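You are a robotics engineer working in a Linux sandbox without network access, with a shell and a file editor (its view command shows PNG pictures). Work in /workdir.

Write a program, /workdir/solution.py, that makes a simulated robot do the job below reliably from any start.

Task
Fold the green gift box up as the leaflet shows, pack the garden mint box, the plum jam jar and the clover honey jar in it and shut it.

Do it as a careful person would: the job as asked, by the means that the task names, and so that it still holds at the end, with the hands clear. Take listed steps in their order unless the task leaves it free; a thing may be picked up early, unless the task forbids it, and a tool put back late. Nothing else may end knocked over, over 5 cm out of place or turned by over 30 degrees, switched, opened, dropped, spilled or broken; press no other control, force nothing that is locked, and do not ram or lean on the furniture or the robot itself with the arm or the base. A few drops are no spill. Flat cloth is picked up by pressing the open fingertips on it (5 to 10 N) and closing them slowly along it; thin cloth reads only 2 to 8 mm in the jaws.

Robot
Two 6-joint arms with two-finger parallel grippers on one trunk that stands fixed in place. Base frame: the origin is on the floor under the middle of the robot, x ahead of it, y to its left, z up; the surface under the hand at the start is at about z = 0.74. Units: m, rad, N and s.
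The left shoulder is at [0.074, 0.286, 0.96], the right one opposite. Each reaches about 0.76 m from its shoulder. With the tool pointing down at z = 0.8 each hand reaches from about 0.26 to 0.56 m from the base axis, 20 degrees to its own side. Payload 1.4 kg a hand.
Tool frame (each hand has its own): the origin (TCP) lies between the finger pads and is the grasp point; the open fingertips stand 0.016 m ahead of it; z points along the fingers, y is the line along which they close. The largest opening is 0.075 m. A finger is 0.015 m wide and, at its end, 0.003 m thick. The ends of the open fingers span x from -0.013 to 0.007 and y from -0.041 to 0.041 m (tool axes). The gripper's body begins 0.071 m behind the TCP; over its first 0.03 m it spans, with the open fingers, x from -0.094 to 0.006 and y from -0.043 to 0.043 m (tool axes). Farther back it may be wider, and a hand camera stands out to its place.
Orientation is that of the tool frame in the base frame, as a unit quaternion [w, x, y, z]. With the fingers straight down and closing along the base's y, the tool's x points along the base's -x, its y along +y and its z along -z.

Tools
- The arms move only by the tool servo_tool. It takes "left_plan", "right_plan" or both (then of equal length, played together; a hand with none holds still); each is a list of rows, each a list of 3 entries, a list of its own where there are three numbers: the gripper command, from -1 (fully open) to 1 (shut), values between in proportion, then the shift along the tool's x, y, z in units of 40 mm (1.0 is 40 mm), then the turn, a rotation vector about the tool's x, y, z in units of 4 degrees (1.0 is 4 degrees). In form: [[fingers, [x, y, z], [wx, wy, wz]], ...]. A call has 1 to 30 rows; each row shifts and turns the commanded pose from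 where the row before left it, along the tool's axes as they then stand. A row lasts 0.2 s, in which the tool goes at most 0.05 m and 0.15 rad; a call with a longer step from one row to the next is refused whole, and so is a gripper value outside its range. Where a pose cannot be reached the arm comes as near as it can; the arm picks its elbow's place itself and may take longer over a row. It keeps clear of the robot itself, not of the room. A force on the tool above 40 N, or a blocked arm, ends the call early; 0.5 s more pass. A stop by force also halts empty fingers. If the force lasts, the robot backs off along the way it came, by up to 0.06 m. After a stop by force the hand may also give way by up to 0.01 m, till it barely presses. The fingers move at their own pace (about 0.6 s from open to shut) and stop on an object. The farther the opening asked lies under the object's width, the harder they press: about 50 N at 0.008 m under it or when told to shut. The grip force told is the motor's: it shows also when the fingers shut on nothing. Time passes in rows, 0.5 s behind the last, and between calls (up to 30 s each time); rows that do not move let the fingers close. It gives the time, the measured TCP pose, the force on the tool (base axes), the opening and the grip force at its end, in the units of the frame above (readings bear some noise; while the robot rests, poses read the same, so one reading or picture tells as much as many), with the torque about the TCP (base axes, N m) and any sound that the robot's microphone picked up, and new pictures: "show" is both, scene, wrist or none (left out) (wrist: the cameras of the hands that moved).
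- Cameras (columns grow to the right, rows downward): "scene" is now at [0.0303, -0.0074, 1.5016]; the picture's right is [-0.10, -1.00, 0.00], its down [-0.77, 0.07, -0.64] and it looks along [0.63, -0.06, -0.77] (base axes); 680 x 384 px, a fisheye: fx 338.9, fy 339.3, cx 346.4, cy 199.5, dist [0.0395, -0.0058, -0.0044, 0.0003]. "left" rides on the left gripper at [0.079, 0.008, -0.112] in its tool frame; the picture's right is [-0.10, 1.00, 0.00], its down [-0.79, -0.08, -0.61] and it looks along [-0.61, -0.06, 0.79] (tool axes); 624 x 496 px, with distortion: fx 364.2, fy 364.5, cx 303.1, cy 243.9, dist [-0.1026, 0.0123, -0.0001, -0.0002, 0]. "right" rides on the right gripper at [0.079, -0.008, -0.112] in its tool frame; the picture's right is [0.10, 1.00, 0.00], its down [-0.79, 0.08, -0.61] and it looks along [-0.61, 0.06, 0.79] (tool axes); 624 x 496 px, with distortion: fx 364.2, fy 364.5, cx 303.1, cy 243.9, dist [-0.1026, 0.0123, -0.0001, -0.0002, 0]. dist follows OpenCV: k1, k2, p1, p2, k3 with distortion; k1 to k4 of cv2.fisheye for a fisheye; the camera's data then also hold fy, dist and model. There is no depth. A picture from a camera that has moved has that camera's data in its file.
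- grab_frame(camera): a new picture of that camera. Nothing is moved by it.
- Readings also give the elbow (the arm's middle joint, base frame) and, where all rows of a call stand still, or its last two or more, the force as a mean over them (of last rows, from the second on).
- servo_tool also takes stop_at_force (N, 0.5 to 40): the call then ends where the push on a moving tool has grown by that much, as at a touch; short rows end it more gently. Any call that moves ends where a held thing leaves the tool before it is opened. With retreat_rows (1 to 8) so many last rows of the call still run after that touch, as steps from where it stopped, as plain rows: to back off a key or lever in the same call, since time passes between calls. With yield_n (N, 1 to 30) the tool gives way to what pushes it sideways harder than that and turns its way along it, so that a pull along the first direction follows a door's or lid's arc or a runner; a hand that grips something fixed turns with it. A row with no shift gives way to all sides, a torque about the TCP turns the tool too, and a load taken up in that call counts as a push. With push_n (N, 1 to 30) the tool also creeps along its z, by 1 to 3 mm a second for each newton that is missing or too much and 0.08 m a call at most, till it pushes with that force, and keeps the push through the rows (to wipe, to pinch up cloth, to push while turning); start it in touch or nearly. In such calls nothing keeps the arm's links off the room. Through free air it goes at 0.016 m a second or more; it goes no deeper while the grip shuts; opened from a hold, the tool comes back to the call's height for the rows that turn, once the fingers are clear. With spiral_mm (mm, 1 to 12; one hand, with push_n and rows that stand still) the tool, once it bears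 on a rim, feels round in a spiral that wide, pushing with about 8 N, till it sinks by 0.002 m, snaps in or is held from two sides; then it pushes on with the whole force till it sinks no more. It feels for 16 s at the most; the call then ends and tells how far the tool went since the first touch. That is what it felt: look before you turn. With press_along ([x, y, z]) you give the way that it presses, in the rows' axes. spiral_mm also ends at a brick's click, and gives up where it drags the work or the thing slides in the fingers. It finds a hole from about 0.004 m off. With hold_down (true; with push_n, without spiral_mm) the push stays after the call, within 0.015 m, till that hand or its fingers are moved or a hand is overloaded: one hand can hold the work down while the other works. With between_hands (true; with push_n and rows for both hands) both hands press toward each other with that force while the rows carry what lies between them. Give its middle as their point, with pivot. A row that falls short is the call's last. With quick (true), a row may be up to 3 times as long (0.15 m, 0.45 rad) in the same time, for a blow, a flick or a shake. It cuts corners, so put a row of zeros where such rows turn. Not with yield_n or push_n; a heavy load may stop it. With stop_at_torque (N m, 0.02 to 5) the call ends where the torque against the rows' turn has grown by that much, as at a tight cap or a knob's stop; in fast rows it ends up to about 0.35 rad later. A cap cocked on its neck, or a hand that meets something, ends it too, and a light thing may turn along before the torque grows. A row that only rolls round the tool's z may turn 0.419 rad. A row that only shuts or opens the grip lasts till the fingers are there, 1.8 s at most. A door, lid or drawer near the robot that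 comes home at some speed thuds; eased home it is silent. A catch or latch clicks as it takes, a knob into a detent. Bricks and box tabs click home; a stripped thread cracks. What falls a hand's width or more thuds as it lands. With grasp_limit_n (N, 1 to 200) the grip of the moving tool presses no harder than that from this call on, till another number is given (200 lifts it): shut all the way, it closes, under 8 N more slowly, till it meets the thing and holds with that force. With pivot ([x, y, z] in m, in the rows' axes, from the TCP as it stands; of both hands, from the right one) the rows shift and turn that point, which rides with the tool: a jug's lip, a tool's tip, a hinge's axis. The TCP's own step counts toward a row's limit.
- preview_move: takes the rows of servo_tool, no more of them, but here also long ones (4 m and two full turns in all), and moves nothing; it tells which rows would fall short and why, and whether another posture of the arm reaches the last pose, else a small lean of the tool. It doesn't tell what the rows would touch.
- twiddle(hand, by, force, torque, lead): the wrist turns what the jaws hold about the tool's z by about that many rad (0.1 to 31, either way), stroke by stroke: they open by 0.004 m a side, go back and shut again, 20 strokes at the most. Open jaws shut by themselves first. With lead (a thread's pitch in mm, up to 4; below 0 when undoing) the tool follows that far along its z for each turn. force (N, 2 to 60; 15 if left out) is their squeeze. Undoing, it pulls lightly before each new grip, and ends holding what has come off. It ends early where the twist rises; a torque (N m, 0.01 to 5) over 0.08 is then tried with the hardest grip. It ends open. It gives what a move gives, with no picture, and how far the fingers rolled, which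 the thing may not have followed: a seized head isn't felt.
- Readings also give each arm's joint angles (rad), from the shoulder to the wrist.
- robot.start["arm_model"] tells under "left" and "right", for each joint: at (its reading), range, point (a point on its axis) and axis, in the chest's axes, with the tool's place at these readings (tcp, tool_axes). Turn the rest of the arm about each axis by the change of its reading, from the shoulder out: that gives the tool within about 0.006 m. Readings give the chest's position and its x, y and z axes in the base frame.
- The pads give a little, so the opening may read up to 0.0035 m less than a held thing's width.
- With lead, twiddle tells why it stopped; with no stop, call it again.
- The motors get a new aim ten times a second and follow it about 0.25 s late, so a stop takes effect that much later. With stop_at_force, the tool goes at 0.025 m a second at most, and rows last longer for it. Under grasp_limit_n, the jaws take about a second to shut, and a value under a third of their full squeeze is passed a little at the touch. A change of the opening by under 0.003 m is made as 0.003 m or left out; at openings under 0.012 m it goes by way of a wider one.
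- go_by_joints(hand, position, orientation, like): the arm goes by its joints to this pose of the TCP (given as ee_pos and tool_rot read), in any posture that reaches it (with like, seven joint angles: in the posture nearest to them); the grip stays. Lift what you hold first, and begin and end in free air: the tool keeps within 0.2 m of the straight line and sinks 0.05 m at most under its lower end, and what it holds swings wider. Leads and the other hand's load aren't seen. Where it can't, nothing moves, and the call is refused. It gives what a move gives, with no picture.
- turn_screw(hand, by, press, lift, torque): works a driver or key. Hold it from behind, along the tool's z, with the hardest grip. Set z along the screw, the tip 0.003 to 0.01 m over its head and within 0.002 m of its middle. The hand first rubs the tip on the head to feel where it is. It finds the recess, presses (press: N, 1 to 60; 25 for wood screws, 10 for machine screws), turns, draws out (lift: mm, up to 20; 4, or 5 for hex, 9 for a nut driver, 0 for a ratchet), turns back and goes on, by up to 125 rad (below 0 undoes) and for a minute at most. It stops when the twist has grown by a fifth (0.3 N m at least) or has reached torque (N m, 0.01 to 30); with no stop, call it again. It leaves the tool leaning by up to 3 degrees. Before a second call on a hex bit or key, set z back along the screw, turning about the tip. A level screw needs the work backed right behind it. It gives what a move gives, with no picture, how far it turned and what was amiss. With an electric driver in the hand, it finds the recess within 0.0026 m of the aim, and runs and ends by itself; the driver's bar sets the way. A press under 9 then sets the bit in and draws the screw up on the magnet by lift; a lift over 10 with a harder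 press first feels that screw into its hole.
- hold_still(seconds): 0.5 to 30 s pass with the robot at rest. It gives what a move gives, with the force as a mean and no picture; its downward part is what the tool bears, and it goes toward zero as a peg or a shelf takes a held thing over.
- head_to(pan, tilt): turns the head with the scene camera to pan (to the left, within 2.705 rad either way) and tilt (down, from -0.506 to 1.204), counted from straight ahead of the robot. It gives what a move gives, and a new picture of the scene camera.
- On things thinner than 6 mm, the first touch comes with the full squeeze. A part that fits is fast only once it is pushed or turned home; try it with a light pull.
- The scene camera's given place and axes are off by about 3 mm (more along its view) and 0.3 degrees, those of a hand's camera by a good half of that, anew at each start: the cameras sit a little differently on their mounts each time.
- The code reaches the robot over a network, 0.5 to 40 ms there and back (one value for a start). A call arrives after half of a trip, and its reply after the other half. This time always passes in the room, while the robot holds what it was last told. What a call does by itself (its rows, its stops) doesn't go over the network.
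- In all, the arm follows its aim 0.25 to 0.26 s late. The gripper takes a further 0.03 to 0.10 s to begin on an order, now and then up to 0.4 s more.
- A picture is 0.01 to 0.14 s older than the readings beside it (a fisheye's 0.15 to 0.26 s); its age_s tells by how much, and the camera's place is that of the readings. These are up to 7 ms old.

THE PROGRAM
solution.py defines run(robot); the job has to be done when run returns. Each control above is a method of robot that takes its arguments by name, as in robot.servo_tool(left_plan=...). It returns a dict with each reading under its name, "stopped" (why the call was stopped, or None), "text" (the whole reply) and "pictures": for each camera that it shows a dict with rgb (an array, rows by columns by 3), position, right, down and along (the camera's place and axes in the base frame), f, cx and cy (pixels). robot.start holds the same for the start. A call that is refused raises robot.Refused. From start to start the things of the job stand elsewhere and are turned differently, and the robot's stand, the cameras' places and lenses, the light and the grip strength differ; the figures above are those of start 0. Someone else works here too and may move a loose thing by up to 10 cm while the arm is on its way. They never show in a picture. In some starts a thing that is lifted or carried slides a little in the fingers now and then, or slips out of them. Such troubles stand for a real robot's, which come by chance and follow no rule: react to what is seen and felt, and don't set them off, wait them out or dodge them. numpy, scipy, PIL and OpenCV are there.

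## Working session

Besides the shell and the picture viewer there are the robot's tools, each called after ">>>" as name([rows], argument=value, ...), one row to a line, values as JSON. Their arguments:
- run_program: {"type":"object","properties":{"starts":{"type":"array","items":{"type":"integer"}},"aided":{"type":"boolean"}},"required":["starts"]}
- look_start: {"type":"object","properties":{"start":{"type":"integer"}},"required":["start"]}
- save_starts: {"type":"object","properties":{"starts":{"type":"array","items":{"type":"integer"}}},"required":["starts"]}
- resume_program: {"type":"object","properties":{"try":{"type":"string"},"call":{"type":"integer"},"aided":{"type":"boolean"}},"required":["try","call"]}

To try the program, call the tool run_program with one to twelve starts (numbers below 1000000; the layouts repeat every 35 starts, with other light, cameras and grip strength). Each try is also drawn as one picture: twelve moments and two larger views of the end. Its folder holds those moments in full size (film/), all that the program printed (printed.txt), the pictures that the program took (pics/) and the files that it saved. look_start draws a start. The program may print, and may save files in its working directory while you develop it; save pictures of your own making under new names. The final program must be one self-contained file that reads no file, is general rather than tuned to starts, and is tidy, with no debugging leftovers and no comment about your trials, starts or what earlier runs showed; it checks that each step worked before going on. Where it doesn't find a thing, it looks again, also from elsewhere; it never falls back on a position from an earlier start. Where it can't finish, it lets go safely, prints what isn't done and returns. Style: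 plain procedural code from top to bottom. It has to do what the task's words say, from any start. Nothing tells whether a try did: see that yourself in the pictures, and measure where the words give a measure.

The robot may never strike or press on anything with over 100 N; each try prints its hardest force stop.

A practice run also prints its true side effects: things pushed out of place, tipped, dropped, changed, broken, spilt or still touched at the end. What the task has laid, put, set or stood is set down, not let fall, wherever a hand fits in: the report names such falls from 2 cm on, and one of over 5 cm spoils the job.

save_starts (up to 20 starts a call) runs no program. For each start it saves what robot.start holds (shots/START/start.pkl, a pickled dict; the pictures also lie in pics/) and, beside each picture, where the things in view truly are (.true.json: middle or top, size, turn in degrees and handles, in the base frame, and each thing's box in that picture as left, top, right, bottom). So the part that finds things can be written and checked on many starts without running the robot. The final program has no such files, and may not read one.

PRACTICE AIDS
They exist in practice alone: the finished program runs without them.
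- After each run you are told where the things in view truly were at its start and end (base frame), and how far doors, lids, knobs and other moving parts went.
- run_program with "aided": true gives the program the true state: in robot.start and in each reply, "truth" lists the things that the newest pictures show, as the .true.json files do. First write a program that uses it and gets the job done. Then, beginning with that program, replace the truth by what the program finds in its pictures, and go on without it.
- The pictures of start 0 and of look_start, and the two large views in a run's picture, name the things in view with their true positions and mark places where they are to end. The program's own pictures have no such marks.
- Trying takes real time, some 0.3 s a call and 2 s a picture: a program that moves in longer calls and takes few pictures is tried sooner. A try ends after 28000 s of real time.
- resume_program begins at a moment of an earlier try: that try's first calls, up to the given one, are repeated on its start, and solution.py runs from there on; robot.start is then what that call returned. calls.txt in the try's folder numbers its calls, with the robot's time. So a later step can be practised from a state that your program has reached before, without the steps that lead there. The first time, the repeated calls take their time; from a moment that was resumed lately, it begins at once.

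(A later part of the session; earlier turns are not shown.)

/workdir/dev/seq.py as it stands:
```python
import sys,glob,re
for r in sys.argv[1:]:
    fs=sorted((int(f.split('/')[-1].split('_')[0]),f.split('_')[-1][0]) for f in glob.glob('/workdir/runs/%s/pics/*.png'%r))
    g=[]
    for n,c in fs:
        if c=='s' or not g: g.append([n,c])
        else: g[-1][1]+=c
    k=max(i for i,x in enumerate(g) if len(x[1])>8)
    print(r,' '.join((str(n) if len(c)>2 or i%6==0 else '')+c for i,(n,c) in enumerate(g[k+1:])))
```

>>> run_program(starts=[190,175,176,182,206,177,184,187,197,200,201,181])

```text
start 190: the program ran to its end; ended at 1345 s after 1118 calls; force stops 0; side effects: none; picture: runs/115_start190/film.png
truly, at the start (base frame, m): green gift box middle [0.328, 0.26, 0.741], turned -89.0 degrees; garden mint box middle [0.312, -0.044, 0.758], turned 11.0 degrees; green gift box inside top [0.332, 0.26, 0.743], turned -89.0 degrees; plum jam jar middle [0.343, -0.207, 0.764], turned 11.0 degrees; clover honey jar middle [0.328, -0.125, 0.764], turned 11.0 degrees; preserves tray middle [0.327, -0.123, 0.745], turned 11.0 degrees; green gift box right inner wall middle [0.333, 0.061, 0.741], turned to 0.0 degrees (shut 90.0, open 0.0); green gift box right wall top middle [0.332, 0.095, 0.741], turned to 0.0 degrees (shut 90.0, open 0.0); green gift box right front ear middle [0.242, 0.136, 0.741], turned to -0.0 degrees (shut 90.0, open 0.0); green gift box right outer wall middle [0.332, 0.13, 0.741], turned to -0.0 degrees (shut 90.0, open 0.0); green gift box front wall middle [0.238, 0.258, 0.741], turned to 0.0 degrees (shut 90.0, open 0.0); green gift box right back ear middle [0.421, 0.141, 0.741], turned to 0.0 degrees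 (shut 90.0, open 0.0); green gift box back wall middle [0.419, 0.262, 0.741], turned to -0.0 degrees (shut 90.0, open 0.0); green gift box left front ear middle [0.236, 0.379, 0.741], turned to -0.0 degrees (shut 90.0, open 0.0); green gift box left outer wall middle [0.325, 0.39, 0.741], turned to -0.0 degrees (shut 90.0, open 0.0); green gift box right lid wing middle [0.511, 0.154, 0.741], turned to 0.0 degrees (shut 90.0, open 0.0)
truly, at the end (base frame, m): green gift box middle [0.409, 0.168, 0.741], turned -90.0 degrees; garden mint box middle [0.419, 0.13, 0.756], turned 0.0 degrees; clover honey jar middle [0.398, 0.21, 0.762], turned -45.0 degrees; green gift box left wall top middle [0.41, 0.264, 0.805], turned to 87.6 degrees (shut 90.0, open 0.0); green gift box left outer wall middle [0.41, 0.267, 0.773], turned to 89.6 degrees (shut 90.0, open 0.0); green gift box left lid wing middle [0.41, 0.252, 0.779], turned to 98.6 degrees (shut 90.0, open 0.0); green gift box lid middle [0.41, 0.168, 0.802], turned to 91.3 degrees (shut 90.0, open 0.0); green gift box front wall middle [0.35, 0.169, 0.773], turned to 89.4 degrees (shut 90.0, open 0.0); green gift box tuck flap middle [0.353, 0.169, 0.772], turned to 88.3 degrees (shut 90.0, open 0.0); preserves tray middle [0.339, -0.138, 0.745], turned 9.0 degrees; green gift box right wall top middle [0.409, 0.073, 0.805], turned to 87.6 degrees (shut 90.0, open 0.0); green gift box right front ear middle [0.376, 0.073, 0.772], turned to 89.5 degrees (shut 90.0, open 0.0); green gift box right inner wall middle [0.409, 0.077, 0.774], turned to 91.7 degrees (shut 90.0, open 0.0)
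truly, parts that move: green gift box right inner wall turns from 90 (shut) to 0 (open) degrees: 0 at the start, 0 to 138.3 on the way, 91.7 at the end; green gift box right wall top turns from 90 (shut) to 0 (open) degrees: 0 at the start, -1.1 to 90.5 on the way, 87.6 at the end; green gift box right front ear turns from 90 (shut) to 0 (open) degrees: -0 at the start, -70.3 to 158.3 on the way, 89.5 at the end; green gift box right outer wall turns from 90 (shut) to 0 (open) degrees: -0 at the start, -0 to 90.4 on the way, 89.6 at the end; green gift box front wall turns from 90 (shut) to 0 (open) degrees: 0 at the start, 0 to 158.6 on the way, 89.4 at the end; green gift box right back ear turns from 90 (shut) to 0 (open) degrees: 0 at the start, 0 to 149.8 on the way, 89.5 at the end; green gift box back wall turns from 90 (shut) to 0 (open) degrees: -0 at the start, -0.2 to 91.2 on the way, 91 at the end; green gift box left front ear turns from 90 (shut) to 0 (open) degrees: -0 at the start, -70.3 to 155.5 on the way, 89.5 at the end
The box is folded, packed and shut.

start 175: the program ran to its end; ended at 1242 s after 1077 calls; force stops 0; side effects: none; picture: runs/115_start175/film.png
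truly, at the start (base frame, m): green gift box middle [0.42, 0.139, 0.741], turned -61.0 degrees; garden mint box middle [0.487, -0.324, 0.758], turned -112.0 degrees; plum jam jar middle [0.334, -0.261, 0.764], turned -112.0 degrees; clover honey jar middle [0.41, -0.293, 0.764], turned -112.0 degrees; green gift box front wall middle [0.342, 0.095, 0.741], turned to 0.0 degrees (shut 90.0, open 0.0); green gift box right front ear middle [0.402, -0.01, 0.741], turned to -0.0 degrees (shut 90.0, open 0.0); green gift box left front ear middle [0.283, 0.201, 0.741], turned to -0.0 degrees (shut 90.0, open 0.0); green gift box right outer wall middle [0.484, 0.026, 0.741], turned to -0.0 degrees (shut 90.0, open 0.0); green gift box left outer wall middle [0.357, 0.253, 0.741], turned to -0.0 degrees (shut 90.0, open 0.0); green gift box right wall top middle [0.501, -0.005, 0.741], turned to 0.0 degrees (shut 90.0, open 0.0); green gift box left wall top middle [0.34, 0.283, 0.741], turned to 0.0 degrees (shut 90.0, open 0.0); green gift box right inner wall middle [0.518, -0.035, 0.741], turned to 0.0 degrees (shut 90.0, open 0.0); green gift box back wall middle [0.5, 0.184, 0.741], turned to -0.0 degrees (shut 90.0, open 0.0); green gift box left inner wall middle [0.323, 0.313, 0.741], turned to 0.0 degrees (shut 90.0, open 0.0); green gift box right back ear middle [0.558, 0.077, 0.741], turned to 0.0 degrees (shut 90.0, open 0.0); green gift box left back ear middle [0.439, 0.288, 0.741], turned to 0.0 degrees (shut 90.0, open 0.0)
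truly, at the end (base frame, m): green gift box middle [0.409, 0.174, 0.741], turned -88.0 degrees; garden mint box middle [0.42, 0.129, 0.756], turned -178.0 degrees; clover honey jar middle [0.398, 0.21, 0.762], turned -111.0 degrees; green gift box left wall top middle [0.405, 0.269, 0.805], turned to 87.7 degrees (shut 90.0, open 0.0); green gift box left outer wall middle [0.405, 0.272, 0.773], turned to 89.6 degrees (shut 90.0, open 0.0); green gift box left inner wall middle [0.405, 0.265, 0.774], turned to 91.7 degrees (shut 90.0, open 0.0); green gift box left lid wing middle [0.406, 0.259, 0.779], turned to 95.0 degrees (shut 90.0, open 0.0); preserves tray middle [0.412, -0.294, 0.745], turned -112.0 degrees; green gift box lid middle [0.409, 0.174, 0.802], turned to 91.1 degrees (shut 90.0, open 0.0); green gift box front wall middle [0.35, 0.171, 0.773], turned to 89.2 degrees (shut 90.0, open 0.0); green gift box tuck flap middle [0.353, 0.171, 0.772], turned to 88.5 degrees (shut 90.0, open 0.0); green gift box right wall top middle [0.413, 0.079, 0.805], turned to 86.6 degrees (shut 90.0, open 0.0); green gift box right inner wall middle [0.413, 0.082, 0.774], turned to 92.8 degrees (shut 90.0, open 0.0); green gift box right outer wall middle [0.413, 0.075, 0.773], turned to 89.6 degrees (shut 90.0, open 0.0)
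truly, parts that move: green gift box front wall turns from 90 (shut) to 0 (open) degrees: 0 at the start, 0 to 155.8 on the way, 89.2 at the end; green gift box right front ear turns from 90 (shut) to 0 (open) degrees: -0 at the start, -60.9 to 156.6 on the way, 89.5 at the end; green gift box left front ear turns from 90 (shut) to 0 (open) degrees: -0 at the start, -60.9 to 155 on the way, 89.5 at the end; green gift box right outer wall turns from 90 (shut) to 0 (open) degrees: -0 at the start, -0.1 to 90.4 on the way, 89.6 at the end; green gift box left outer wall turns from 90 (shut) to 0 (open) degrees: -0 at the start, -0 to 90.5 on the way, 89.6 at the end; green gift box right wall top turns from 90 (shut) to 0 (open) degrees: 0 at the start, -0.7 to 89.6 on the way, 86.6 at the end; green gift box left wall top turns from 90 (shut) to 0 (open) degrees: 0 at the start, -1.2 to 90 on the way, 87.7 at the end; green gift box right inner wall turns from 90 (shut) to 0 (open) degrees: 0 at the start, 0 to 139.2 on the way, 92.8 at the end
The box is folded, packed and shut.

start 176: the program ran to its end; ended at 1314 s after 1123 calls; force stops 0; side effects: none; picture: runs/115_start176/film.png
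truly, at the start (base frame, m): green gift box middle [0.317, 0.13, 0.741], turned -52.0 degrees; garden mint box middle [0.27, -0.373, 0.758], turned 156.0 degrees; green gift box inside top [0.32, 0.132, 0.743], turned -52.0 degrees; plum jam jar middle [0.336, -0.221, 0.764], turned 156.0 degrees; clover honey jar middle [0.303, -0.297, 0.764], turned 156.0 degrees; green gift box front wall middle [0.246, 0.074, 0.741], turned to 0.0 degrees (shut 90.0, open 0.0); green gift box right front ear middle [0.321, -0.021, 0.741], turned to -0.0 degrees (shut 90.0, open 0.0); preserves tray middle [0.302, -0.298, 0.745], turned 156.0 degrees; green gift box right outer wall middle [0.397, 0.028, 0.741], turned to -0.0 degrees (shut 90.0, open 0.0); green gift box left front ear middle [0.172, 0.17, 0.741], turned to -0.0 degrees (shut 90.0, open 0.0); green gift box right wall top middle [0.419, 0.0, 0.741], turned to 0.0 degrees (shut 90.0, open 0.0); green gift box back wall middle [0.388, 0.186, 0.741], turned to -0.0 degrees (shut 90.0, open 0.0); green gift box left outer wall middle [0.236, 0.232, 0.741], turned to -0.0 degrees (shut 90.0, open 0.0); green gift box right inner wall middle [0.44, -0.027, 0.741], turned to 0.0 degrees (shut 90.0, open 0.0); green gift box right back ear middle [0.462, 0.09, 0.741], turned to 0.0 degrees (shut 90.0, open 0.0); green gift box left wall top middle [0.215, 0.259, 0.741], turned to -0.0 degrees (shut 90.0, open 0.0)
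truly, at the end (base frame, m): green gift box middle [0.412, 0.163, 0.741], turned -88.0 degrees; garden mint box middle [0.425, 0.126, 0.756], turned -179.0 degrees; clover honey jar middle [0.401, 0.206, 0.762], turned 100.0 degrees; green gift box left wall top middle [0.409, 0.258, 0.805], turned to 87.2 degrees (shut 90.0, open 0.0); preserves tray middle [0.302, -0.298, 0.745], turned 156.0 degrees; green gift box left outer wall middle [0.408, 0.262, 0.773], turned to 89.6 degrees (shut 90.0, open 0.0); green gift box left lid wing middle [0.409, 0.249, 0.779], turned to 92.2 degrees (shut 90.0, open 0.0); green gift box lid middle [0.413, 0.163, 0.802], turned to 91.1 degrees (shut 90.0, open 0.0); green gift box front wall middle [0.353, 0.161, 0.773], turned to 89.2 degrees (shut 90.0, open 0.0); green gift box tuck flap middle [0.356, 0.161, 0.772], turned to 88.5 degrees (shut 90.0, open 0.0); green gift box right wall top middle [0.416, 0.068, 0.805], turned to 86.6 degrees (shut 90.0, open 0.0); green gift box right inner wall middle [0.416, 0.072, 0.774], turned to 92.7 degrees (shut 90.0, open 0.0)
truly, parts that move: green gift box front wall turns from 90 (shut) to 0 (open) degrees: 0 at the start, 0 to 152.9 on the way, 89.2 at the end; green gift box right front ear turns from 90 (shut) to 0 (open) degrees: -0 at the start, -51 to 156.8 on the way, 89.5 at the end; green gift box right outer wall turns from 90 (shut) to 0 (open) degrees: -0 at the start, -0 to 90.4 on the way, 89.6 at the end; green gift box left front ear turns from 90 (shut) to 0 (open) degrees: -0 at the start, -51 to 154.3 on the way, 89.5 at the end; green gift box right wall top turns from 90 (shut) to 0 (open) degrees: 0 at the start, -0.6 to 89.3 on the way, 86.6 at the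 end; green gift box back wall turns from 90 (shut) to 0 (open) degrees: -0 at the start, -0.1 to 91.2 on the way, 91.2 at the end; green gift box left outer wall turns from 90 (shut) to 0 (open) degrees: -0 at the start, -0 to 90.5 on the way, 89.6 at the end; green gift box right inner wall turns from 90 (shut) to 0 (open) degrees: 0 at the start, 0 to 139.6 on the way, 92.7 at the end
The box is folded, packed and shut.

start 182: the program ran to its end; ended at 1291 s after 1119 calls; force stops 0; side effects: none; picture: runs/115_start182/film.png
truly, at the start (base frame, m): green gift box middle [0.343, 0.3, 0.741], turned -101.0 degrees; garden mint box middle [0.371, -0.236, 0.758], turned -172.0 degrees; green gift box inside top [0.346, 0.299, 0.743], turned -101.0 degrees; plum jam jar middle [0.348, -0.072, 0.764], turned -172.0 degrees; clover honey jar middle [0.36, -0.154, 0.764], turned -172.0 degrees; green gift box right inner wall middle [0.305, 0.104, 0.741], turned to 0.0 degrees (shut 90.0, open 0.0); preserves tray middle [0.36, -0.156, 0.745], turned -172.0 degrees; green gift box right wall top middle [0.311, 0.138, 0.741], turned to 0.0 degrees (shut 90.0, open 0.0); green gift box right outer wall middle [0.318, 0.172, 0.741], turned to -0.0 degrees (shut 90.0, open 0.0); green gift box front wall middle [0.254, 0.317, 0.741], turned to 0.0 degrees (shut 90.0, open 0.0); green gift box right front ear middle [0.232, 0.198, 0.741], turned to -0.0 degrees (shut 90.0, open 0.0); green gift box back wall middle [0.432, 0.283, 0.741], turned to -0.0 degrees (shut 90.0, open 0.0); green gift box right back ear middle [0.407, 0.164, 0.741], turned to 0.0 degrees (shut 90.0, open 0.0); green gift box left front ear middle [0.278,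 0.436, 0.741], turned to -0.0 degrees (shut 90.0, open 0.0); green gift box left outer wall middle [0.367, 0.428, 0.741], turned to -0.0 degrees (shut 90.0, open 0.0); green gift box left back ear middle [0.453, 0.402, 0.741], turned to 0.0 degrees (shut 90.0, open 0.0)
truly, at the end (base frame, m): green gift box middle [0.408, 0.165, 0.741], turned -86.0 degrees; garden mint box middle [0.418, 0.125, 0.756], turned -176.0 degrees; clover honey jar middle [0.395, 0.204, 0.762], turned -180.0 degrees; green gift box left wall top middle [0.401, 0.26, 0.805], turned to 82.5 degrees (shut 90.0, open 0.0); green gift box left outer wall middle [0.401, 0.263, 0.773], turned to 89.6 degrees (shut 90.0, open 0.0); green gift box left inner wall middle [0.401, 0.256, 0.774], turned to 96.8 degrees (shut 90.0, open 0.0); green gift box left lid wing middle [0.402, 0.249, 0.779], turned to 98.3 degrees (shut 90.0, open 0.0); green gift box lid middle [0.408, 0.165, 0.802], turned to 91.1 degrees (shut 90.0, open 0.0); green gift box front wall middle [0.349, 0.161, 0.773], turned to 89.2 degrees (shut 90.0, open 0.0); green gift box tuck flap middle [0.352, 0.161, 0.772], turned to 88.5 degrees (shut 90.0, open 0.0); preserves tray middle [0.373, -0.164, 0.745], turned -174.0 degrees; green gift box right wall top middle [0.415, 0.07, 0.805], turned to 87.5 degrees (shut 90.0, open 0.0)
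truly, parts that move: green gift box right inner wall turns from 90 (shut) to 0 (open) degrees: 0 at the start, 0 to 140.4 on the way, 91.9 at the end; green gift box right wall top turns from 90 (shut) to 0 (open) degrees: 0 at the start, -0.4 to 90.1 on the way, 87.5 at the end; green gift box right outer wall turns from 90 (shut) to 0 (open) degrees: -0 at the start, -0 to 90.4 on the way, 89.6 at the end; green gift box front wall turns from 90 (shut) to 0 (open) degrees: 0 at the start, 0 to 145.5 on the way, 89.2 at the end; green gift box right front ear turns from 90 (shut) to 0 (open) degrees: -0 at the start, -25.3 to 155.7 on the way, 89.5 at the end; green gift box back wall turns from 90 (shut) to 0 (open) degrees: -0 at the start, -0.2 to 91.2 on the way, 91.2 at the end; green gift box right back ear turns from 90 (shut) to 0 (open) degrees: 0 at the start, 0 to 148.9 on the way, 89.5 at the end; green gift box left front ear turns from 90 (shut) to 0 (open) degrees: -0 at the start, -25.3 to 154.5 on the way, 89.5 at the end
The box is folded, packed and shut.

start 206: the program ran to its end; ended at 1243 s after 981 calls; force stops 0; side effects: none; picture: runs/115_start206/film.png
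truly, at the start (base frame, m): green gift box middle [0.357, 0.109, 0.741], turned -76.0 degrees; garden mint box middle [0.41, -0.24, 0.758], turned 118.0 degrees; green gift box inside top [0.36, 0.11, 0.743], turned -76.0 degrees; plum jam jar middle [0.557, -0.161, 0.764], turned 118.0 degrees; clover honey jar middle [0.483, -0.201, 0.764], turned 118.0 degrees; preserves tray middle [0.482, -0.202, 0.745], turned 118.0 degrees; green gift box right inner wall middle [0.404, -0.084, 0.741], turned to 0.0 degrees (shut 90.0, open 0.0); green gift box front wall middle [0.269, 0.088, 0.741], turned to 0.0 degrees (shut 90.0, open 0.0); green gift box right front ear middle [0.299, -0.03, 0.741], turned to -0.0 degrees (shut 90.0, open 0.0); green gift box right wall top middle [0.396, -0.051, 0.741], turned to 0.0 degrees (shut 90.0, open 0.0); green gift box left front ear middle [0.241, 0.206, 0.741], turned to -0.0 degrees (shut 90.0, open 0.0); green gift box right outer wall middle [0.388, -0.017, 0.741], turned to -0.0 degrees (shut 90.0, open 0.0); green gift box left outer wall middle [0.325, 0.236, 0.741], turned to -0.0 degrees (shut 90.0, open 0.0); green gift box back wall middle [0.445, 0.131, 0.741], turned to -0.0 degrees (shut 90.0, open 0.0); green gift box right back ear middle [0.472, 0.013, 0.741], turned to 0.0 degrees (shut 90.0, open 0.0); green gift box left wall top middle [0.317, 0.269, 0.741], turned to 0.0 degrees (shut 90.0, open 0.0)
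truly, at the end (base frame, m): green gift box middle [0.412, 0.166, 0.741], turned -87.0 degrees; garden mint box middle [0.422, 0.126, 0.756], turned -174.0 degrees; clover honey jar middle [0.402, 0.205, 0.762], turned 110.0 degrees; green gift box left wall top middle [0.406, 0.261, 0.805], turned to 88.8 degrees (shut 90.0, open 0.0); green gift box left outer wall middle [0.406, 0.265, 0.773], turned to 89.6 degrees (shut 90.0, open 0.0); green gift box left lid wing middle [0.407, 0.254, 0.779], turned to 89.1 degrees (shut 90.0, open 0.0); green gift box left inner wall middle [0.406, 0.258, 0.774], turned to 90.6 degrees (shut 90.0, open 0.0); green gift box lid middle [0.412, 0.166, 0.802], turned to 91.1 degrees (shut 90.0, open 0.0); green gift box front wall middle [0.352, 0.163, 0.773], turned to 89.2 degrees (shut 90.0, open 0.0); preserves tray middle [0.483, -0.224, 0.745], turned 118.0 degrees; green gift box back wall middle [0.47, 0.17, 0.773], turned to 91.2 degrees (shut 90.0, open 0.0); green gift box right wall top middle [0.417, 0.071, 0.805], turned to 87.3 degrees (shut 90.0, open 0.0); green gift box right inner wall middle [0.417, 0.075, 0.774], turned to 92.1 degrees (shut 90.0, open 0.0)
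truly, parts that move: green gift box right inner wall turns from 90 (shut) to 0 (open) degrees: 0 at the start, 0 to 140.2 on the way, 92.1 at the end; green gift box front wall turns from 90 (shut) to 0 (open) degrees: 0 at the start, 0 to 152.5 on the way, 89.2 at the end; green gift box right front ear turns from 90 (shut) to 0 (open) degrees: -0 at the start, -49.7 to 157.9 on the way, 89.5 at the end; green gift box right wall top turns from 90 (shut) to 0 (open) degrees: 0 at the start, -0.6 to 89.6 on the way, 87.3 at the end; green gift box left front ear turns from 90 (shut) to 0 (open) degrees: -0 at the start, -49.7 to 155.2 on the way, 89.5 at the end; green gift box right outer wall turns from 90 (shut) to 0 (open) degrees: -0 at the start, -0.1 to 90.4 on the way, 89.6 at the end; green gift box left outer wall turns from 90 (shut) to 0 (open) degrees: -0 at the start, -0 to 90.5 on the way, 89.6 at the end; green gift box back wall turns from 90 (shut) to 0 (open) degrees: -0 at the start, -0.2 to 91.2 on the way, 91.2 at the end
The box is folded, packed and shut.

start 177: the program ran to its end; ended at 1223 s after 1062 calls; force stops 0; side effects: none; picture: runs/115_start177/film.png
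truly, at the start (base frame, m): green gift box middle [0.393, 0.149, 0.741], turned -61.0 degrees; garden mint box middle [0.421, -0.332, 0.758], turned 177.0 degrees; green gift box inside top [0.397, 0.151, 0.743], turned -61.0 degrees; plum jam jar middle [0.43, -0.166, 0.764], turned 177.0 degrees; clover honey jar middle [0.425, -0.249, 0.764], turned 177.0 degrees; green gift box front wall middle [0.314, 0.105, 0.741], turned to 0.0 degrees (shut 90.0, open 0.0); green gift box left front ear middle [0.256, 0.212, 0.741], turned to -0.0 degrees (shut 90.0, open 0.0); green gift box right front ear middle [0.374, 0.0, 0.741], turned to -0.0 degrees (shut 90.0, open 0.0); green gift box left outer wall middle [0.33, 0.263, 0.741], turned to -0.0 degrees (shut 90.0, open 0.0); green gift box right outer wall middle [0.456, 0.035, 0.741], turned to -0.0 degrees (shut 90.0, open 0.0); green gift box left wall top middle [0.313, 0.293, 0.741], turned to 0.0 degrees (shut 90.0, open 0.0); preserves tray middle [0.425, -0.251, 0.745], turned 177.0 degrees; green gift box back wall middle [0.473, 0.193, 0.741], turned to -0.0 degrees (shut 90.0, open 0.0); green gift box right wall top middle [0.473, 0.005, 0.741], turned to 0.0 degrees (shut 90.0, open 0.0); green gift box left inner wall middle [0.297, 0.323, 0.741], turned to 0.0 degrees (shut 90.0, open 0.0); green gift box left back ear middle [0.413, 0.298, 0.741], turned to 0.0 degrees (shut 90.0, open 0.0)
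truly, at the end (base frame, m): green gift box middle [0.413, 0.171, 0.741], turned -86.0 degrees; clover honey jar middle [0.405, 0.21, 0.762], turned 177.0 degrees; green gift box left wall top middle [0.406, 0.266, 0.805], turned to 88.7 degrees (shut 90.0, open 0.0); green gift box left outer wall middle [0.406, 0.269, 0.773], turned to 89.6 degrees (shut 90.0, open 0.0); green gift box left lid wing middle [0.407, 0.258, 0.779], turned to 89.1 degrees (shut 90.0, open 0.0); preserves tray middle [0.412, -0.252, 0.745], turned 175.0 degrees; green gift box lid middle [0.413, 0.171, 0.802], turned to 91.1 degrees (shut 90.0, open 0.0); green gift box front wall middle [0.354, 0.166, 0.773], turned to 89.2 degrees (shut 90.0, open 0.0); green gift box tuck flap middle [0.357, 0.167, 0.772], turned to 88.5 degrees (shut 90.0, open 0.0); green gift box right wall top middle [0.42, 0.076, 0.805], turned to 87.5 degrees (shut 90.0, open 0.0)
truly, parts that move: green gift box front wall turns from 90 (shut) to 0 (open) degrees: 0 at the start, 0 to 143.7 on the way, 89.2 at the end; green gift box left front ear turns from 90 (shut) to 0 (open) degrees: -0 at the start, -20.2 to 153.9 on the way, 89.5 at the end; green gift box right front ear turns from 90 (shut) to 0 (open) degrees: -0 at the start, -20.2 to 156.6 on the way, 89.5 at the end; green gift box left outer wall turns from 90 (shut) to 0 (open) degrees: -0 at the start, -0 to 90.5 on the way, 89.6 at the end; green gift box right outer wall turns from 90 (shut) to 0 (open) degrees: -0 at the start, -0.1 to 90.4 on the way, 89.6 at the end; green gift box left wall top turns from 90 (shut) to 0 (open) degrees: 0 at the start, -1.2 to 90.6 on the way, 88.7 at the end; green gift box back wall turns from 90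 (shut) to 0 (open) degrees: -0 at the start, -0.2 to 91.2 on the way, 91.2 at the end; green gift box right wall top turns from 90 (shut) to 0 (open) degrees: 0 at the start, -2.6 to 89.9 on the way, 87.5 at the end
The box is folded, packed and shut.

start 184: the program ran to its end; ended at 1293 s after 1038 calls; force stops 0; side effects: none; picture: runs/115_start184/film.png
truly, at the start (base frame, m): green gift box middle [0.368, 0.17, 0.741], turned -68.0 degrees; garden mint box middle [0.272, -0.137, 0.758], turned 74.0 degrees; green gift box inside top [0.372, 0.171, 0.743], turned -68.0 degrees; plum jam jar middle [0.432, -0.182, 0.764], turned 74.0 degrees; clover honey jar middle [0.352, -0.16, 0.764], turned 74.0 degrees; preserves tray middle [0.35, -0.159, 0.745], turned 74.0 degrees; green gift box right front ear middle [0.331, 0.024, 0.741], turned to -0.0 degrees (shut 90.0, open 0.0); green gift box right inner wall middle [0.443, -0.015, 0.741], turned to 0.0 degrees (shut 90.0, open 0.0); green gift box right wall top middle [0.43, 0.017, 0.741], turned to 0.0 degrees (shut 90.0, open 0.0); green gift box front wall middle [0.284, 0.136, 0.741], turned to 0.0 degrees (shut 90.0, open 0.0); green gift box right outer wall middle [0.417, 0.049, 0.741], turned to -0.0 degrees (shut 90.0, open 0.0); green gift box left front ear middle [0.24, 0.249, 0.741], turned to -0.0 degrees (shut 90.0, open 0.0); green gift box left outer wall middle [0.319, 0.29, 0.741], turned to -0.0 degrees (shut 90.0, open 0.0); green gift box left wall top middle [0.306, 0.323, 0.741], turned to 0.0 degrees (shut 90.0, open 0.0); green gift box back wall middle [0.452, 0.204, 0.741], turned to -0.0 degrees (shut 90.0, open 0.0); green gift box left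 back ear middle [0.405, 0.316, 0.741], turned to 0.0 degrees (shut 90.0, open 0.0)
truly, at the end (base frame, m): green gift box middle [0.418, 0.173, 0.741], turned -87.0 degrees; garden mint box middle [0.424, 0.131, 0.756], turned 2.0 degrees; clover honey jar middle [0.412, 0.21, 0.762], turned 46.0 degrees; green gift box left wall top middle [0.413, 0.268, 0.805], turned to 87.8 degrees (shut 90.0, open 0.0); green gift box left outer wall middle [0.413, 0.272, 0.773], turned to 89.6 degrees (shut 90.0, open 0.0); green gift box left lid wing middle [0.414, 0.26, 0.779], turned to 89.1 degrees (shut 90.0, open 0.0); green gift box left inner wall middle [0.413, 0.264, 0.774], turned to 91.6 degrees (shut 90.0, open 0.0); green gift box lid middle [0.418, 0.173, 0.802], turned to 91.1 degrees (shut 90.0, open 0.0); green gift box front wall middle [0.358, 0.17, 0.773], turned to 89.2 degrees (shut 90.0, open 0.0); green gift box tuck flap middle [0.361, 0.17, 0.772], turned to 88.5 degrees (shut 90.0, open 0.0); preserves tray middle [0.352, -0.165, 0.745], turned 75.0 degrees; green gift box right wall top middle [0.422, 0.078, 0.805], turned to 88.0 degrees (shut 90.0, open 0.0); green gift box right outer wall middle [0.422, 0.075, 0.773], turned to 89.6 degrees (shut 90.0, open 0.0)
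truly, parts that move: green gift box right front ear turns from 90 (shut) to 0 (open) degrees: -0 at the start, -27.9 to 157.7 on the way, 89.5 at the end; green gift box right inner wall turns from 90 (shut) to 0 (open) degrees: 0 at the start, 0 to 140.2 on the way, 91.3 at the end; green gift box right wall top turns from 90 (shut) to 0 (open) degrees: 0 at the start, -1.1 to 90.9 on the way, 88 at the end; green gift box front wall turns from 90 (shut) to 0 (open) degrees: 0 at the start, 0 to 146.7 on the way, 89.2 at the end; green gift box right outer wall turns from 90 (shut) to 0 (open) degrees: -0 at the start, -0.1 to 90.4 on the way, 89.6 at the end; green gift box left front ear turns from 90 (shut) to 0 (open) degrees: -0 at the start, -27.9 to 155.3 on the way, 89.5 at the end; green gift box left outer wall turns from 90 (shut) to 0 (open) degrees: -0 at the start, -0 to 90.5 on the way, 89.6 at the end; green gift box left wall top turns from 90 (shut) to 0 (open) degrees: 0 at the start, -1.4 to 89.9 on the way, 87.8 at the end
The box is folded, packed and shut.

start 187: the program ran to its end; ended at 1341 s after 1123 calls; force stops 0; side effects: none; picture: runs/115_start187/film.png
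truly, at the start (base frame, m): green gift box middle [0.379, 0.175, 0.741], turned -124.0 degrees; garden mint box middle [0.272, -0.17, 0.758], turned 94.0 degrees; green gift box inside top [0.382, 0.172, 0.743], turned -124.0 degrees; plum jam jar middle [0.438, -0.158, 0.764], turned 94.0 degrees; clover honey jar middle [0.355, -0.164, 0.764], turned 94.0 degrees; preserves tray middle [0.353, -0.164, 0.745], turned 94.0 degrees; green gift box right inner wall middle [0.268, 0.009, 0.741], turned to 0.0 degrees (shut 90.0, open 0.0); green gift box right wall top middle [0.287, 0.038, 0.741], turned to 0.0 degrees (shut 90.0, open 0.0); green gift box right back ear middle [0.385, 0.024, 0.741], turned to 0.0 degrees (shut 90.0, open 0.0); green gift box right front ear middle [0.237, 0.124, 0.741], turned to -0.0 degrees (shut 90.0, open 0.0); green gift box right outer wall middle [0.306, 0.067, 0.741], turned to -0.0 degrees (shut 90.0, open 0.0); green gift box right lid wing middle [0.467, -0.018, 0.741], turned to 0.0 degrees (shut 90.0, open 0.0); green gift box front wall middle [0.304, 0.225, 0.741], turned to 0.0 degrees (shut 90.0, open 0.0); green gift box back wall middle [0.454, 0.124, 0.741], turned to -0.0 degrees (shut 90.0, open 0.0); green gift box lid middle [0.528, 0.074, 0.741], turned to -0.0 degrees (shut 90.0, open 0.0); green gift box left front ear middle [0.373, 0.325, 0.741], turned to -0.0 degrees (shut 90.0, open 0.0)
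truly, at the end (base frame, m): green gift box middle [0.42, 0.166, 0.741], turned -88.0 degrees; garden mint box middle [0.427, 0.128, 0.756], turned 3.0 degrees; clover honey jar middle [0.408, 0.207, 0.762], turned 66.0 degrees; green gift box left wall top middle [0.416, 0.261, 0.805], turned to 87.8 degrees (shut 90.0, open 0.0); green gift box left outer wall middle [0.416, 0.265, 0.773], turned to 89.6 degrees (shut 90.0, open 0.0); green gift box left lid wing middle [0.417, 0.253, 0.779], turned to 90.3 degrees (shut 90.0, open 0.0); green gift box lid middle [0.421, 0.166, 0.802], turned to 91.1 degrees (shut 90.0, open 0.0); green gift box front wall middle [0.361, 0.164, 0.773], turned to 89.2 degrees (shut 90.0, open 0.0); green gift box tuck flap middle [0.364, 0.164, 0.772], turned to 88.5 degrees (shut 90.0, open 0.0); preserves tray middle [0.353, -0.162, 0.745], turned 95.0 degrees; green gift box right wall top middle [0.425, 0.071, 0.805], turned to 86.8 degrees (shut 90.0, open 0.0); green gift box right inner wall middle [0.424, 0.075, 0.774], turned to 92.6 degrees (shut 90.0, open 0.0); green gift box right front ear middle [0.391, 0.07, 0.772], turned to 89.5 degrees (shut 90.0, open 0.0)
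truly, parts that move: green gift box right inner wall turns from 90 (shut) to 0 (open) degrees: 0 at the start, 0 to 136.4 on the way, 92.6 at the end; green gift box right wall top turns from 90 (shut) to 0 (open) degrees: 0 at the start, -0.4 to 89.8 on the way, 86.8 at the end; green gift box right back ear turns from 90 (shut) to 0 (open) degrees: 0 at the start, 0 to 149.7 on the way, 89.5 at the end; green gift box right front ear turns from 90 (shut) to 0 (open) degrees: -0 at the start, -25.8 to 156.7 on the way, 89.5 at the end; green gift box right outer wall turns from 90 (shut) to 0 (open) degrees: -0 at the start, -0.1 to 90.4 on the way, 89.6 at the end; green gift box right lid wing turns from 90 (shut) to 0 (open) degrees: 0 at the start, -5 to 172 on the way, 101.8 at the end; green gift box front wall turns from 90 (shut) to 0 (open) degrees: 0 at the start, 0 to 145.8 on the way, 89.2 at the end; green gift box back wall turns from 90 (shut) to 0 (open) degrees: -0 at the start, -0.2 to 91.2 on the way, 91.2 at the end
The box is folded, packed and shut.

start 197: the program ran to its end; ended at 1306 s after 1088 calls; force stops 0; side effects: none; picture: runs/115_start197/film.png
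truly, at the start (base frame, m): green gift box middle [0.391, 0.318, 0.741], turned -124.0 degrees; garden mint box middle [0.277, -0.127, 0.758], turned 128.0 degrees; green gift box inside top [0.394, 0.316, 0.743], turned -124.0 degrees; plum jam jar middle [0.409, -0.026, 0.764], turned 128.0 degrees; clover honey jar middle [0.343, -0.076, 0.764], turned 128.0 degrees; green gift box right outer wall middle [0.318, 0.21, 0.741], turned to -0.0 degrees (shut 90.0, open 0.0); preserves tray middle [0.341, -0.078, 0.745], turned 128.0 degrees; green gift box right front ear middle [0.249, 0.268, 0.741], turned to -0.0 degrees (shut 90.0, open 0.0); green gift box right wall top middle [0.298, 0.181, 0.741], turned to 0.0 degrees (shut 90.0, open 0.0); green gift box front wall middle [0.316, 0.368, 0.741], turned to 0.0 degrees (shut 90.0, open 0.0); green gift box right back ear middle [0.397, 0.167, 0.741], turned to 0.0 degrees (shut 90.0, open 0.0); green gift box right inner wall middle [0.279, 0.153, 0.741], turned to 0.0 degrees (shut 90.0, open 0.0); green gift box back wall middle [0.466, 0.267, 0.741], turned to -0.0 degrees (shut 90.0, open 0.0); green gift box right lid wing middle [0.478, 0.125, 0.741], turned to 0.0 degrees (shut 90.0, open 0.0); green gift box left outer wall middle [0.464, 0.425, 0.741], turned to -0.0 degrees (shut 90.0, open 0.0); green gift box left front ear middle [0.385, 0.468, 0.741], turned to -0.0 degrees (shut 90.0, open 0.0)
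truly, at the end (base frame, m): green gift box middle [0.411, 0.166, 0.741], turned -89.0 degrees; garden mint box middle [0.423, 0.125, 0.756], turned -177.0 degrees; clover honey jar middle [0.402, 0.207, 0.762], turned 88.0 degrees; green gift box left wall top middle [0.409, 0.261, 0.805], turned to 87.7 degrees (shut 90.0, open 0.0); green gift box left outer wall middle [0.409, 0.265, 0.773], turned to 89.6 degrees (shut 90.0, open 0.0); green gift box left inner wall middle [0.409, 0.258, 0.774], turned to 91.7 degrees (shut 90.0, open 0.0); green gift box left lid wing middle [0.41, 0.25, 0.779], turned to 98.3 degrees (shut 90.0, open 0.0); green gift box lid middle [0.411, 0.166, 0.802], turned to 91.2 degrees (shut 90.0, open 0.0); green gift box front wall middle [0.352, 0.165, 0.773], turned to 89.3 degrees (shut 90.0, open 0.0); green gift box tuck flap middle [0.355, 0.165, 0.772], turned to 88.4 degrees (shut 90.0, open 0.0); green gift box right wall top middle [0.413, 0.071, 0.805], turned to 85.6 degrees (shut 90.0, open 0.0); green gift box right inner wall middle [0.413, 0.075, 0.774], turned to 93.7 degrees (shut 90.0, open 0.0); preserves tray middle [0.341, -0.094, 0.745], turned 128.0 degrees
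truly, parts that move: green gift box right outer wall turns from 90 (shut) to 0 (open) degrees: -0 at the start, -0.1 to 90.4 on the way, 89.6 at the end; green gift box right front ear turns from 90 (shut) to 0 (open) degrees: -0 at the start, -55.5 to 156.9 on the way, 89.5 at the end; green gift box right wall top turns from 90 (shut) to 0 (open) degrees: 0 at the start, -0.5 to 88.7 on the way, 85.6 at the end; green gift box front wall turns from 90 (shut) to 0 (open) degrees: 0 at the start, 0 to 154.1 on the way, 89.3 at the end; green gift box right back ear turns from 90 (shut) to 0 (open) degrees: 0 at the start, 0 to 148.9 on the way, 89.5 at the end; green gift box right inner wall turns from 90 (shut) to 0 (open) degrees: 0 at the start, 0 to 139.6 on the way, 93.7 at the end; green gift box back wall turns from 90 (shut) to 0 (open) degrees: -0 at the start, -0.2 to 91.2 on the way, 91.1 at the end; green gift box right lid wing turns from 90 (shut) to 0 (open) degrees: 0 at the start, -5.1 to 157.5 on the way, 92.4 at the end
The box is folded, packed and shut.

start 200: the program ran to its end; ended at 1489 s after 1214 calls; force stops 1, the hardest at 40 N; side effects: none; picture: runs/115_start200/film.png
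truly, at the start (base frame, m): green gift box middle [0.469, 0.09, 0.741], turned -106.0 degrees; garden mint box middle [0.591, -0.337, 0.758], turned -124.0 degrees; green gift box inside top [0.472, 0.088, 0.743], turned -106.0 degrees; plum jam jar middle [0.453, -0.245, 0.764], turned -124.0 degrees; clover honey jar middle [0.522, -0.291, 0.764], turned -124.0 degrees; green gift box right front ear middle [0.349, -0.002, 0.741], turned to -0.0 degrees (shut 90.0, open 0.0); green gift box front wall middle [0.382, 0.115, 0.741], turned to 0.0 degrees (shut 90.0, open 0.0); green gift box right outer wall middle [0.432, -0.035, 0.741], turned to -0.0 degrees (shut 90.0, open 0.0); green gift box right wall top middle [0.422, -0.069, 0.741], turned to 0.0 degrees (shut 90.0, open 0.0); green gift box right inner wall middle [0.413, -0.102, 0.741], turned to 0.0 degrees (shut 90.0, open 0.0); green gift box left front ear middle [0.417, 0.231, 0.741], turned to -0.0 degrees (shut 90.0, open 0.0); green gift box right back ear middle [0.52, -0.052, 0.741], turned to 0.0 degrees (shut 90.0, open 0.0); green gift box left outer wall middle [0.505, 0.214, 0.741], turned to -0.0 degrees (shut 90.0, open 0.0); green gift box back wall middle [0.556, 0.064, 0.741], turned to -0.0 degrees (shut 90.0, open 0.0); green gift box left wall top middle [0.515, 0.248, 0.741], turned to 0.0 degrees (shut 90.0, open 0.0); preserves tray middle [0.524, -0.292, 0.745], turned -124.0 degrees
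truly, at the end (base frame, m): green gift box middle [0.408, 0.166, 0.741], turned -90.0 degrees; garden mint box middle [0.42, 0.126, 0.756], turned -179.0 degrees; clover honey jar middle [0.397, 0.206, 0.762], turned -120.0 degrees; green gift box left wall top middle [0.408, 0.261, 0.805], turned to 87.8 degrees (shut 90.0, open 0.0); green gift box left outer wall middle [0.408, 0.265, 0.773], turned to 89.6 degrees (shut 90.0, open 0.0); green gift box left lid wing middle [0.409, 0.254, 0.779], turned to 89.1 degrees (shut 90.0, open 0.0); green gift box left inner wall middle [0.408, 0.258, 0.774], turned to 91.5 degrees (shut 90.0, open 0.0); preserves tray middle [0.521, -0.304, 0.745], turned -125.0 degrees; green gift box lid middle [0.408, 0.166, 0.802], turned to 91.1 degrees (shut 90.0, open 0.0); green gift box front wall middle [0.349, 0.166, 0.773], turned to 89.2 degrees (shut 90.0, open 0.0); green gift box right wall top middle [0.408, 0.071, 0.805], turned to 86.4 degrees (shut 90.0, open 0.0); green gift box right inner wall middle [0.408, 0.075, 0.774], turned to 93.0 degrees (shut 90.0, open 0.0)
truly, parts that move: green gift box right front ear turns from 90 (shut) to 0 (open) degrees: -0 at the start, -68.9 to 156.7 on the way, 89.5 at the end; green gift box front wall turns from 90 (shut) to 0 (open) degrees: 0 at the start, 0 to 158.2 on the way, 89.2 at the end; green gift box right outer wall turns from 90 (shut) to 0 (open) degrees: -0 at the start, -0 to 90.4 on the way, 89.6 at the end; green gift box right wall top turns from 90 (shut) to 0 (open) degrees: 0 at the start, -0.6 to 89.4 on the way, 86.4 at the end; green gift box right inner wall turns from 90 (shut) to 0 (open) degrees: 0 at the start, 0 to 138.4 on the way, 93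 at the end; green gift box left front ear turns from 90 (shut) to 0 (open) degrees: -0 at the start, -68.9 to 155.2 on the way, 89.5 at the end; green gift box right back ear turns from 90 (shut) to 0 (open) degrees: 0 at the start, 0 to 149.9 on the way, 89.5 at the end; green gift box left outer wall turns from 90 (shut) to 0 (open) degrees: -0 at the start, -0 to 90.5 on the way, 89.6 at the end
Trying again, as the front does not stay bent
Trying again, as a move was cut short
The box is folded, packed and shut.

start 201: the program ran to its end; ended at 1315 s after 1136 calls; force stops 0; side effects: none; picture: runs/115_start201/film.png
truly, at the start (base frame, m): green gift box middle [0.489, 0.353, 0.741], turned -135.0 degrees; garden mint box middle [0.372, 0.013, 0.758], turned 56.0 degrees; green gift box inside top [0.492, 0.35, 0.743], turned -135.0 degrees; plum jam jar middle [0.51, -0.08, 0.764], turned 56.0 degrees; clover honey jar middle [0.441, -0.033, 0.764], turned 56.0 degrees; green gift box right front ear middle [0.341, 0.329, 0.741], turned to -0.0 degrees (shut 90.0, open 0.0); green gift box right outer wall middle [0.398, 0.26, 0.741], turned to -0.0 degrees (shut 90.0, open 0.0); green gift box right wall top middle [0.374, 0.235, 0.741], turned to 0.0 degrees (shut 90.0, open 0.0); green gift box front wall middle [0.425, 0.416, 0.741], turned to 0.0 degrees (shut 90.0, open 0.0); green gift box right inner wall middle [0.35, 0.211, 0.741], turned to 0.0 degrees (shut 90.0, open 0.0); green gift box right back ear middle [0.468, 0.204, 0.741], turned to 0.0 degrees (shut 90.0, open 0.0); green gift box back wall middle [0.554, 0.289, 0.741], turned to -0.0 degrees (shut 90.0, open 0.0); green gift box left front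 ear middle [0.511, 0.502, 0.741], turned to -0.0 degrees (shut 90.0, open 0.0); green gift box left outer wall middle [0.581, 0.445, 0.741], turned to -0.0 degrees (shut 90.0, open 0.0); green gift box right lid wing middle [0.54, 0.148, 0.741], turned to 0.0 degrees (shut 90.0, open 0.0); green gift box lid middle [0.617, 0.227, 0.741], turned to -0.0 degrees (shut 90.0, open 0.0)
truly, at the end (base frame, m): green gift box middle [0.399, 0.241, 0.741], turned -87.0 degrees; garden mint box middle [0.4, 0.201, 0.756], turned 2.0 degrees; green gift box inside top [0.403, 0.241, 0.743], turned -87.0 degrees; clover honey jar middle [0.387, 0.279, 0.762], turned 52.0 degrees; green gift box left wall top middle [0.394, 0.336, 0.805], turned to 87.5 degrees (shut 90.0, open 0.0); green gift box left outer wall middle [0.394, 0.34, 0.773], turned to 89.6 degrees (shut 90.0, open 0.0); green gift box left lid wing middle [0.395, 0.329, 0.779], turned to 89.1 degrees (shut 90.0, open 0.0); green gift box left inner wall middle [0.394, 0.333, 0.774], turned to 91.8 degrees (shut 90.0, open 0.0); green gift box lid middle [0.399, 0.241, 0.802], turned to 91.1 degrees (shut 90.0, open 0.0); green gift box front wall middle [0.339, 0.239, 0.773], turned to 89.2 degrees (shut 90.0, open 0.0); green gift box back wall middle [0.457, 0.244, 0.773], turned to 91.2 degrees (shut 90.0, open 0.0); green gift box right wall top middle [0.403, 0.146, 0.805], turned to 85.8 degrees (shut 90.0, open 0.0); green gift box right outer wall middle [0.403, 0.143, 0.773], turned to 89.6 degrees (shut 90.0, open 0.0)
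truly, parts that move: green gift box right front ear turns from 90 (shut) to 0 (open) degrees: -0 at the start, -23.7 to 153.5 on the way, 89.5 at the end; green gift box right outer wall turns from 90 (shut) to 0 (open) degrees: -0 at the start, -0 to 90.4 on the way, 89.6 at the end; green gift box right wall top turns from 90 (shut) to 0 (open) degrees: 0 at the start, -0.9 to 89.2 on the way, 85.8 at the end; green gift box front wall turns from 90 (shut) to 0 (open) degrees: 0 at the start, 0 to 144.9 on the way, 89.2 at the end; green gift box right inner wall turns from 90 (shut) to 0 (open) degrees: 0 at the start, 0 to 140.5 on the way, 92.9 at the end; green gift box right back ear turns from 90 (shut) to 0 (open) degrees: 0 at the start, 0 to 149.1 on the way, 89.5 at the end; green gift box back wall turns from 90 (shut) to 0 (open) degrees: -0 at the start, -0.2 to 91.2 on the way, 91.2 at the end; green gift box left front ear turns from 90 (shut) to 0 (open) degrees: -0 at the start, -23.7 to 153.9 on the way, 89.5 at the end
The box is folded, packed and shut.

start 181: the program ran to its end; ended at 1210 s after 975 calls; force stops 0; side effects: none; picture: runs/115_start181/film.png
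truly, at the start (base frame, m): green gift box middle [0.434, 0.213, 0.741], turned -98.0 degrees; garden mint box middle [0.465, -0.213, 0.758], turned 123.0 degrees; green gift box inside top [0.438, 0.212, 0.743], turned -98.0 degrees; plum jam jar middle [0.604, -0.121, 0.764], turned 123.0 degrees; clover honey jar middle [0.534, -0.167, 0.764], turned 123.0 degrees; green gift box right front ear middle [0.33, 0.105, 0.741], turned to -0.0 degrees (shut 90.0, open 0.0); green gift box right outer wall middle [0.417, 0.084, 0.741], turned to -0.0 degrees (shut 90.0, open 0.0); green gift box right wall top middle [0.412, 0.049, 0.741], turned to 0.0 degrees (shut 90.0, open 0.0); green gift box front wall middle [0.345, 0.225, 0.741], turned to 0.0 degrees (shut 90.0, open 0.0); green gift box right inner wall middle [0.407, 0.015, 0.741], turned to 0.0 degrees (shut 90.0, open 0.0); green gift box right back ear middle [0.506, 0.08, 0.741], turned to 0.0 degrees (shut 90.0, open 0.0); green gift box back wall middle [0.524, 0.2, 0.741], turned to -0.0 degrees (shut 90.0, open 0.0); green gift box left front ear middle [0.362, 0.345, 0.741], turned to -0.0 degrees (shut 90.0, open 0.0); green gift box left outer wall middle [0.452, 0.341, 0.741], turned to -0.0 degrees (shut 90.0, open 0.0); green gift box right lid wing middle [0.598, 0.079, 0.741], turned to 0.0 degrees (shut 90.0, open 0.0); green gift box left wall top middle [0.457, 0.376, 0.741], turned to 0.0 degrees (shut 90.0, open 0.0)
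truly, at the end (base frame, m): green gift box middle [0.406, 0.167, 0.741], turned -86.0 degrees; garden mint box middle [0.416, 0.126, 0.756], turned -175.0 degrees; clover honey jar middle [0.393, 0.205, 0.762], turned 112.0 degrees; green gift box left wall top middle [0.4, 0.262, 0.805], turned to 87.3 degrees (shut 90.0, open 0.0); green gift box left outer wall middle [0.4, 0.265, 0.773], turned to 89.6 degrees (shut 90.0, open 0.0); green gift box left inner wall middle [0.401, 0.258, 0.774], turned to 92.0 degrees (shut 90.0, open 0.0); green gift box left lid wing middle [0.402, 0.252, 0.779], turned to 95.0 degrees (shut 90.0, open 0.0); green gift box lid middle [0.407, 0.167, 0.802], turned to 91.1 degrees (shut 90.0, open 0.0); green gift box front wall middle [0.347, 0.163, 0.773], turned to 89.2 degrees (shut 90.0, open 0.0); green gift box tuck flap middle [0.35, 0.163, 0.772], turned to 88.5 degrees (shut 90.0, open 0.0); preserves tray middle [0.534, -0.181, 0.745], turned 123.0 degrees; green gift box right wall top middle [0.413, 0.072, 0.805], turned to 85.7 degrees (shut 90.0, open 0.0); green gift box right inner wall middle [0.412, 0.076, 0.774], turned to 93.6 degrees (shut 90.0, open 0.0)
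truly, parts that move: green gift box right front ear turns from 90 (shut) to 0 (open) degrees: -0 at the start, -57.4 to 157.3 on the way, 89.5 at the end; green gift box right outer wall turns from 90 (shut) to 0 (open) degrees: -0 at the start, -0.1 to 90.4 on the way, 89.6 at the end; green gift box right wall top turns from 90 (shut) to 0 (open) degrees: 0 at the start, -1 to 88.6 on the way, 85.7 at the end; green gift box front wall turns from 90 (shut) to 0 (open) degrees: 0 at the start, 0 to 154.8 on the way, 89.2 at the end; green gift box right inner wall turns from 90 (shut) to 0 (open) degrees: 0 at the start, 0 to 140.6 on the way, 93.6 at the end; green gift box right back ear turns from 90 (shut) to 0 (open) degrees: 0 at the start, 0 to 149.3 on the way, 89.5 at the end; green gift box back wall turns from 90 (shut) to 0 (open) degrees: -0 at the start, -0.2 to 91.2 on the way, 91.2 at the end; green gift box left front ear turns from 90 (shut) to 0 (open) degrees: -0 at the start, -57.4 to 155.4 on the way, 89.5 at the end
The box is folded, packed and shut.
```

```bash
cd /workdir/dev; cat > ends.py <<'E'
import sys,glob,cv2,numpy as np
ims=[]
for r in sorted(glob.glob('/workdir/runs/%s_start*'%sys.argv[1])):
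    fs=sorted(glob.glob(r+'/pics/*.png'),key=lambda f:int(f.split('/')[-1].split('_')[0])); s=''.join(f.split('_')[-1][0] for f in fs)
    a=cv2.resize(cv2.imread(fs[s.rfind('slr')])[145:230,240:345],(210,170),interpolation=cv2.INTER_CUBIC); b=cv2.imread(fs[s.rfind('s')])[120:290,215:545]
    im=np.hstack([a,b]); cv2.putText(im,r.split('start')[1],(214,16),0,0.55,(0,0,255),2); ims.append(im)
while len(ims)%3: ims.append(ims[0]*0)
cv2.imwrite('t.jpg',np.vstack([np.hstack(ims[i:i+3]) for i in range(0,len(ims),3)]))
E
python3 ends.py 115; python3 seq.py 115_start200
```

```text
115_start200 214s sl sl sl sl sl 269sl sl sl sl sl sl 335sl sl sl sr sr sr 423sr sr sr 488slr sr sl 508sr sr sl s s sr 560sr s 585slr sr s sl 610s s sr sl s s 660s s sr sr s s 698s sl sr s s s 763s sl sl sl s s 846s s s s s s 878s sr sr s s s 918s s s sr sr s 963s s s s s sr 977sr s s s sr s 1042s s s sl sl sl 1091s s sr sr sr sr 1137sr s 1158slr sr sr sr 1196sl sr sr s
```

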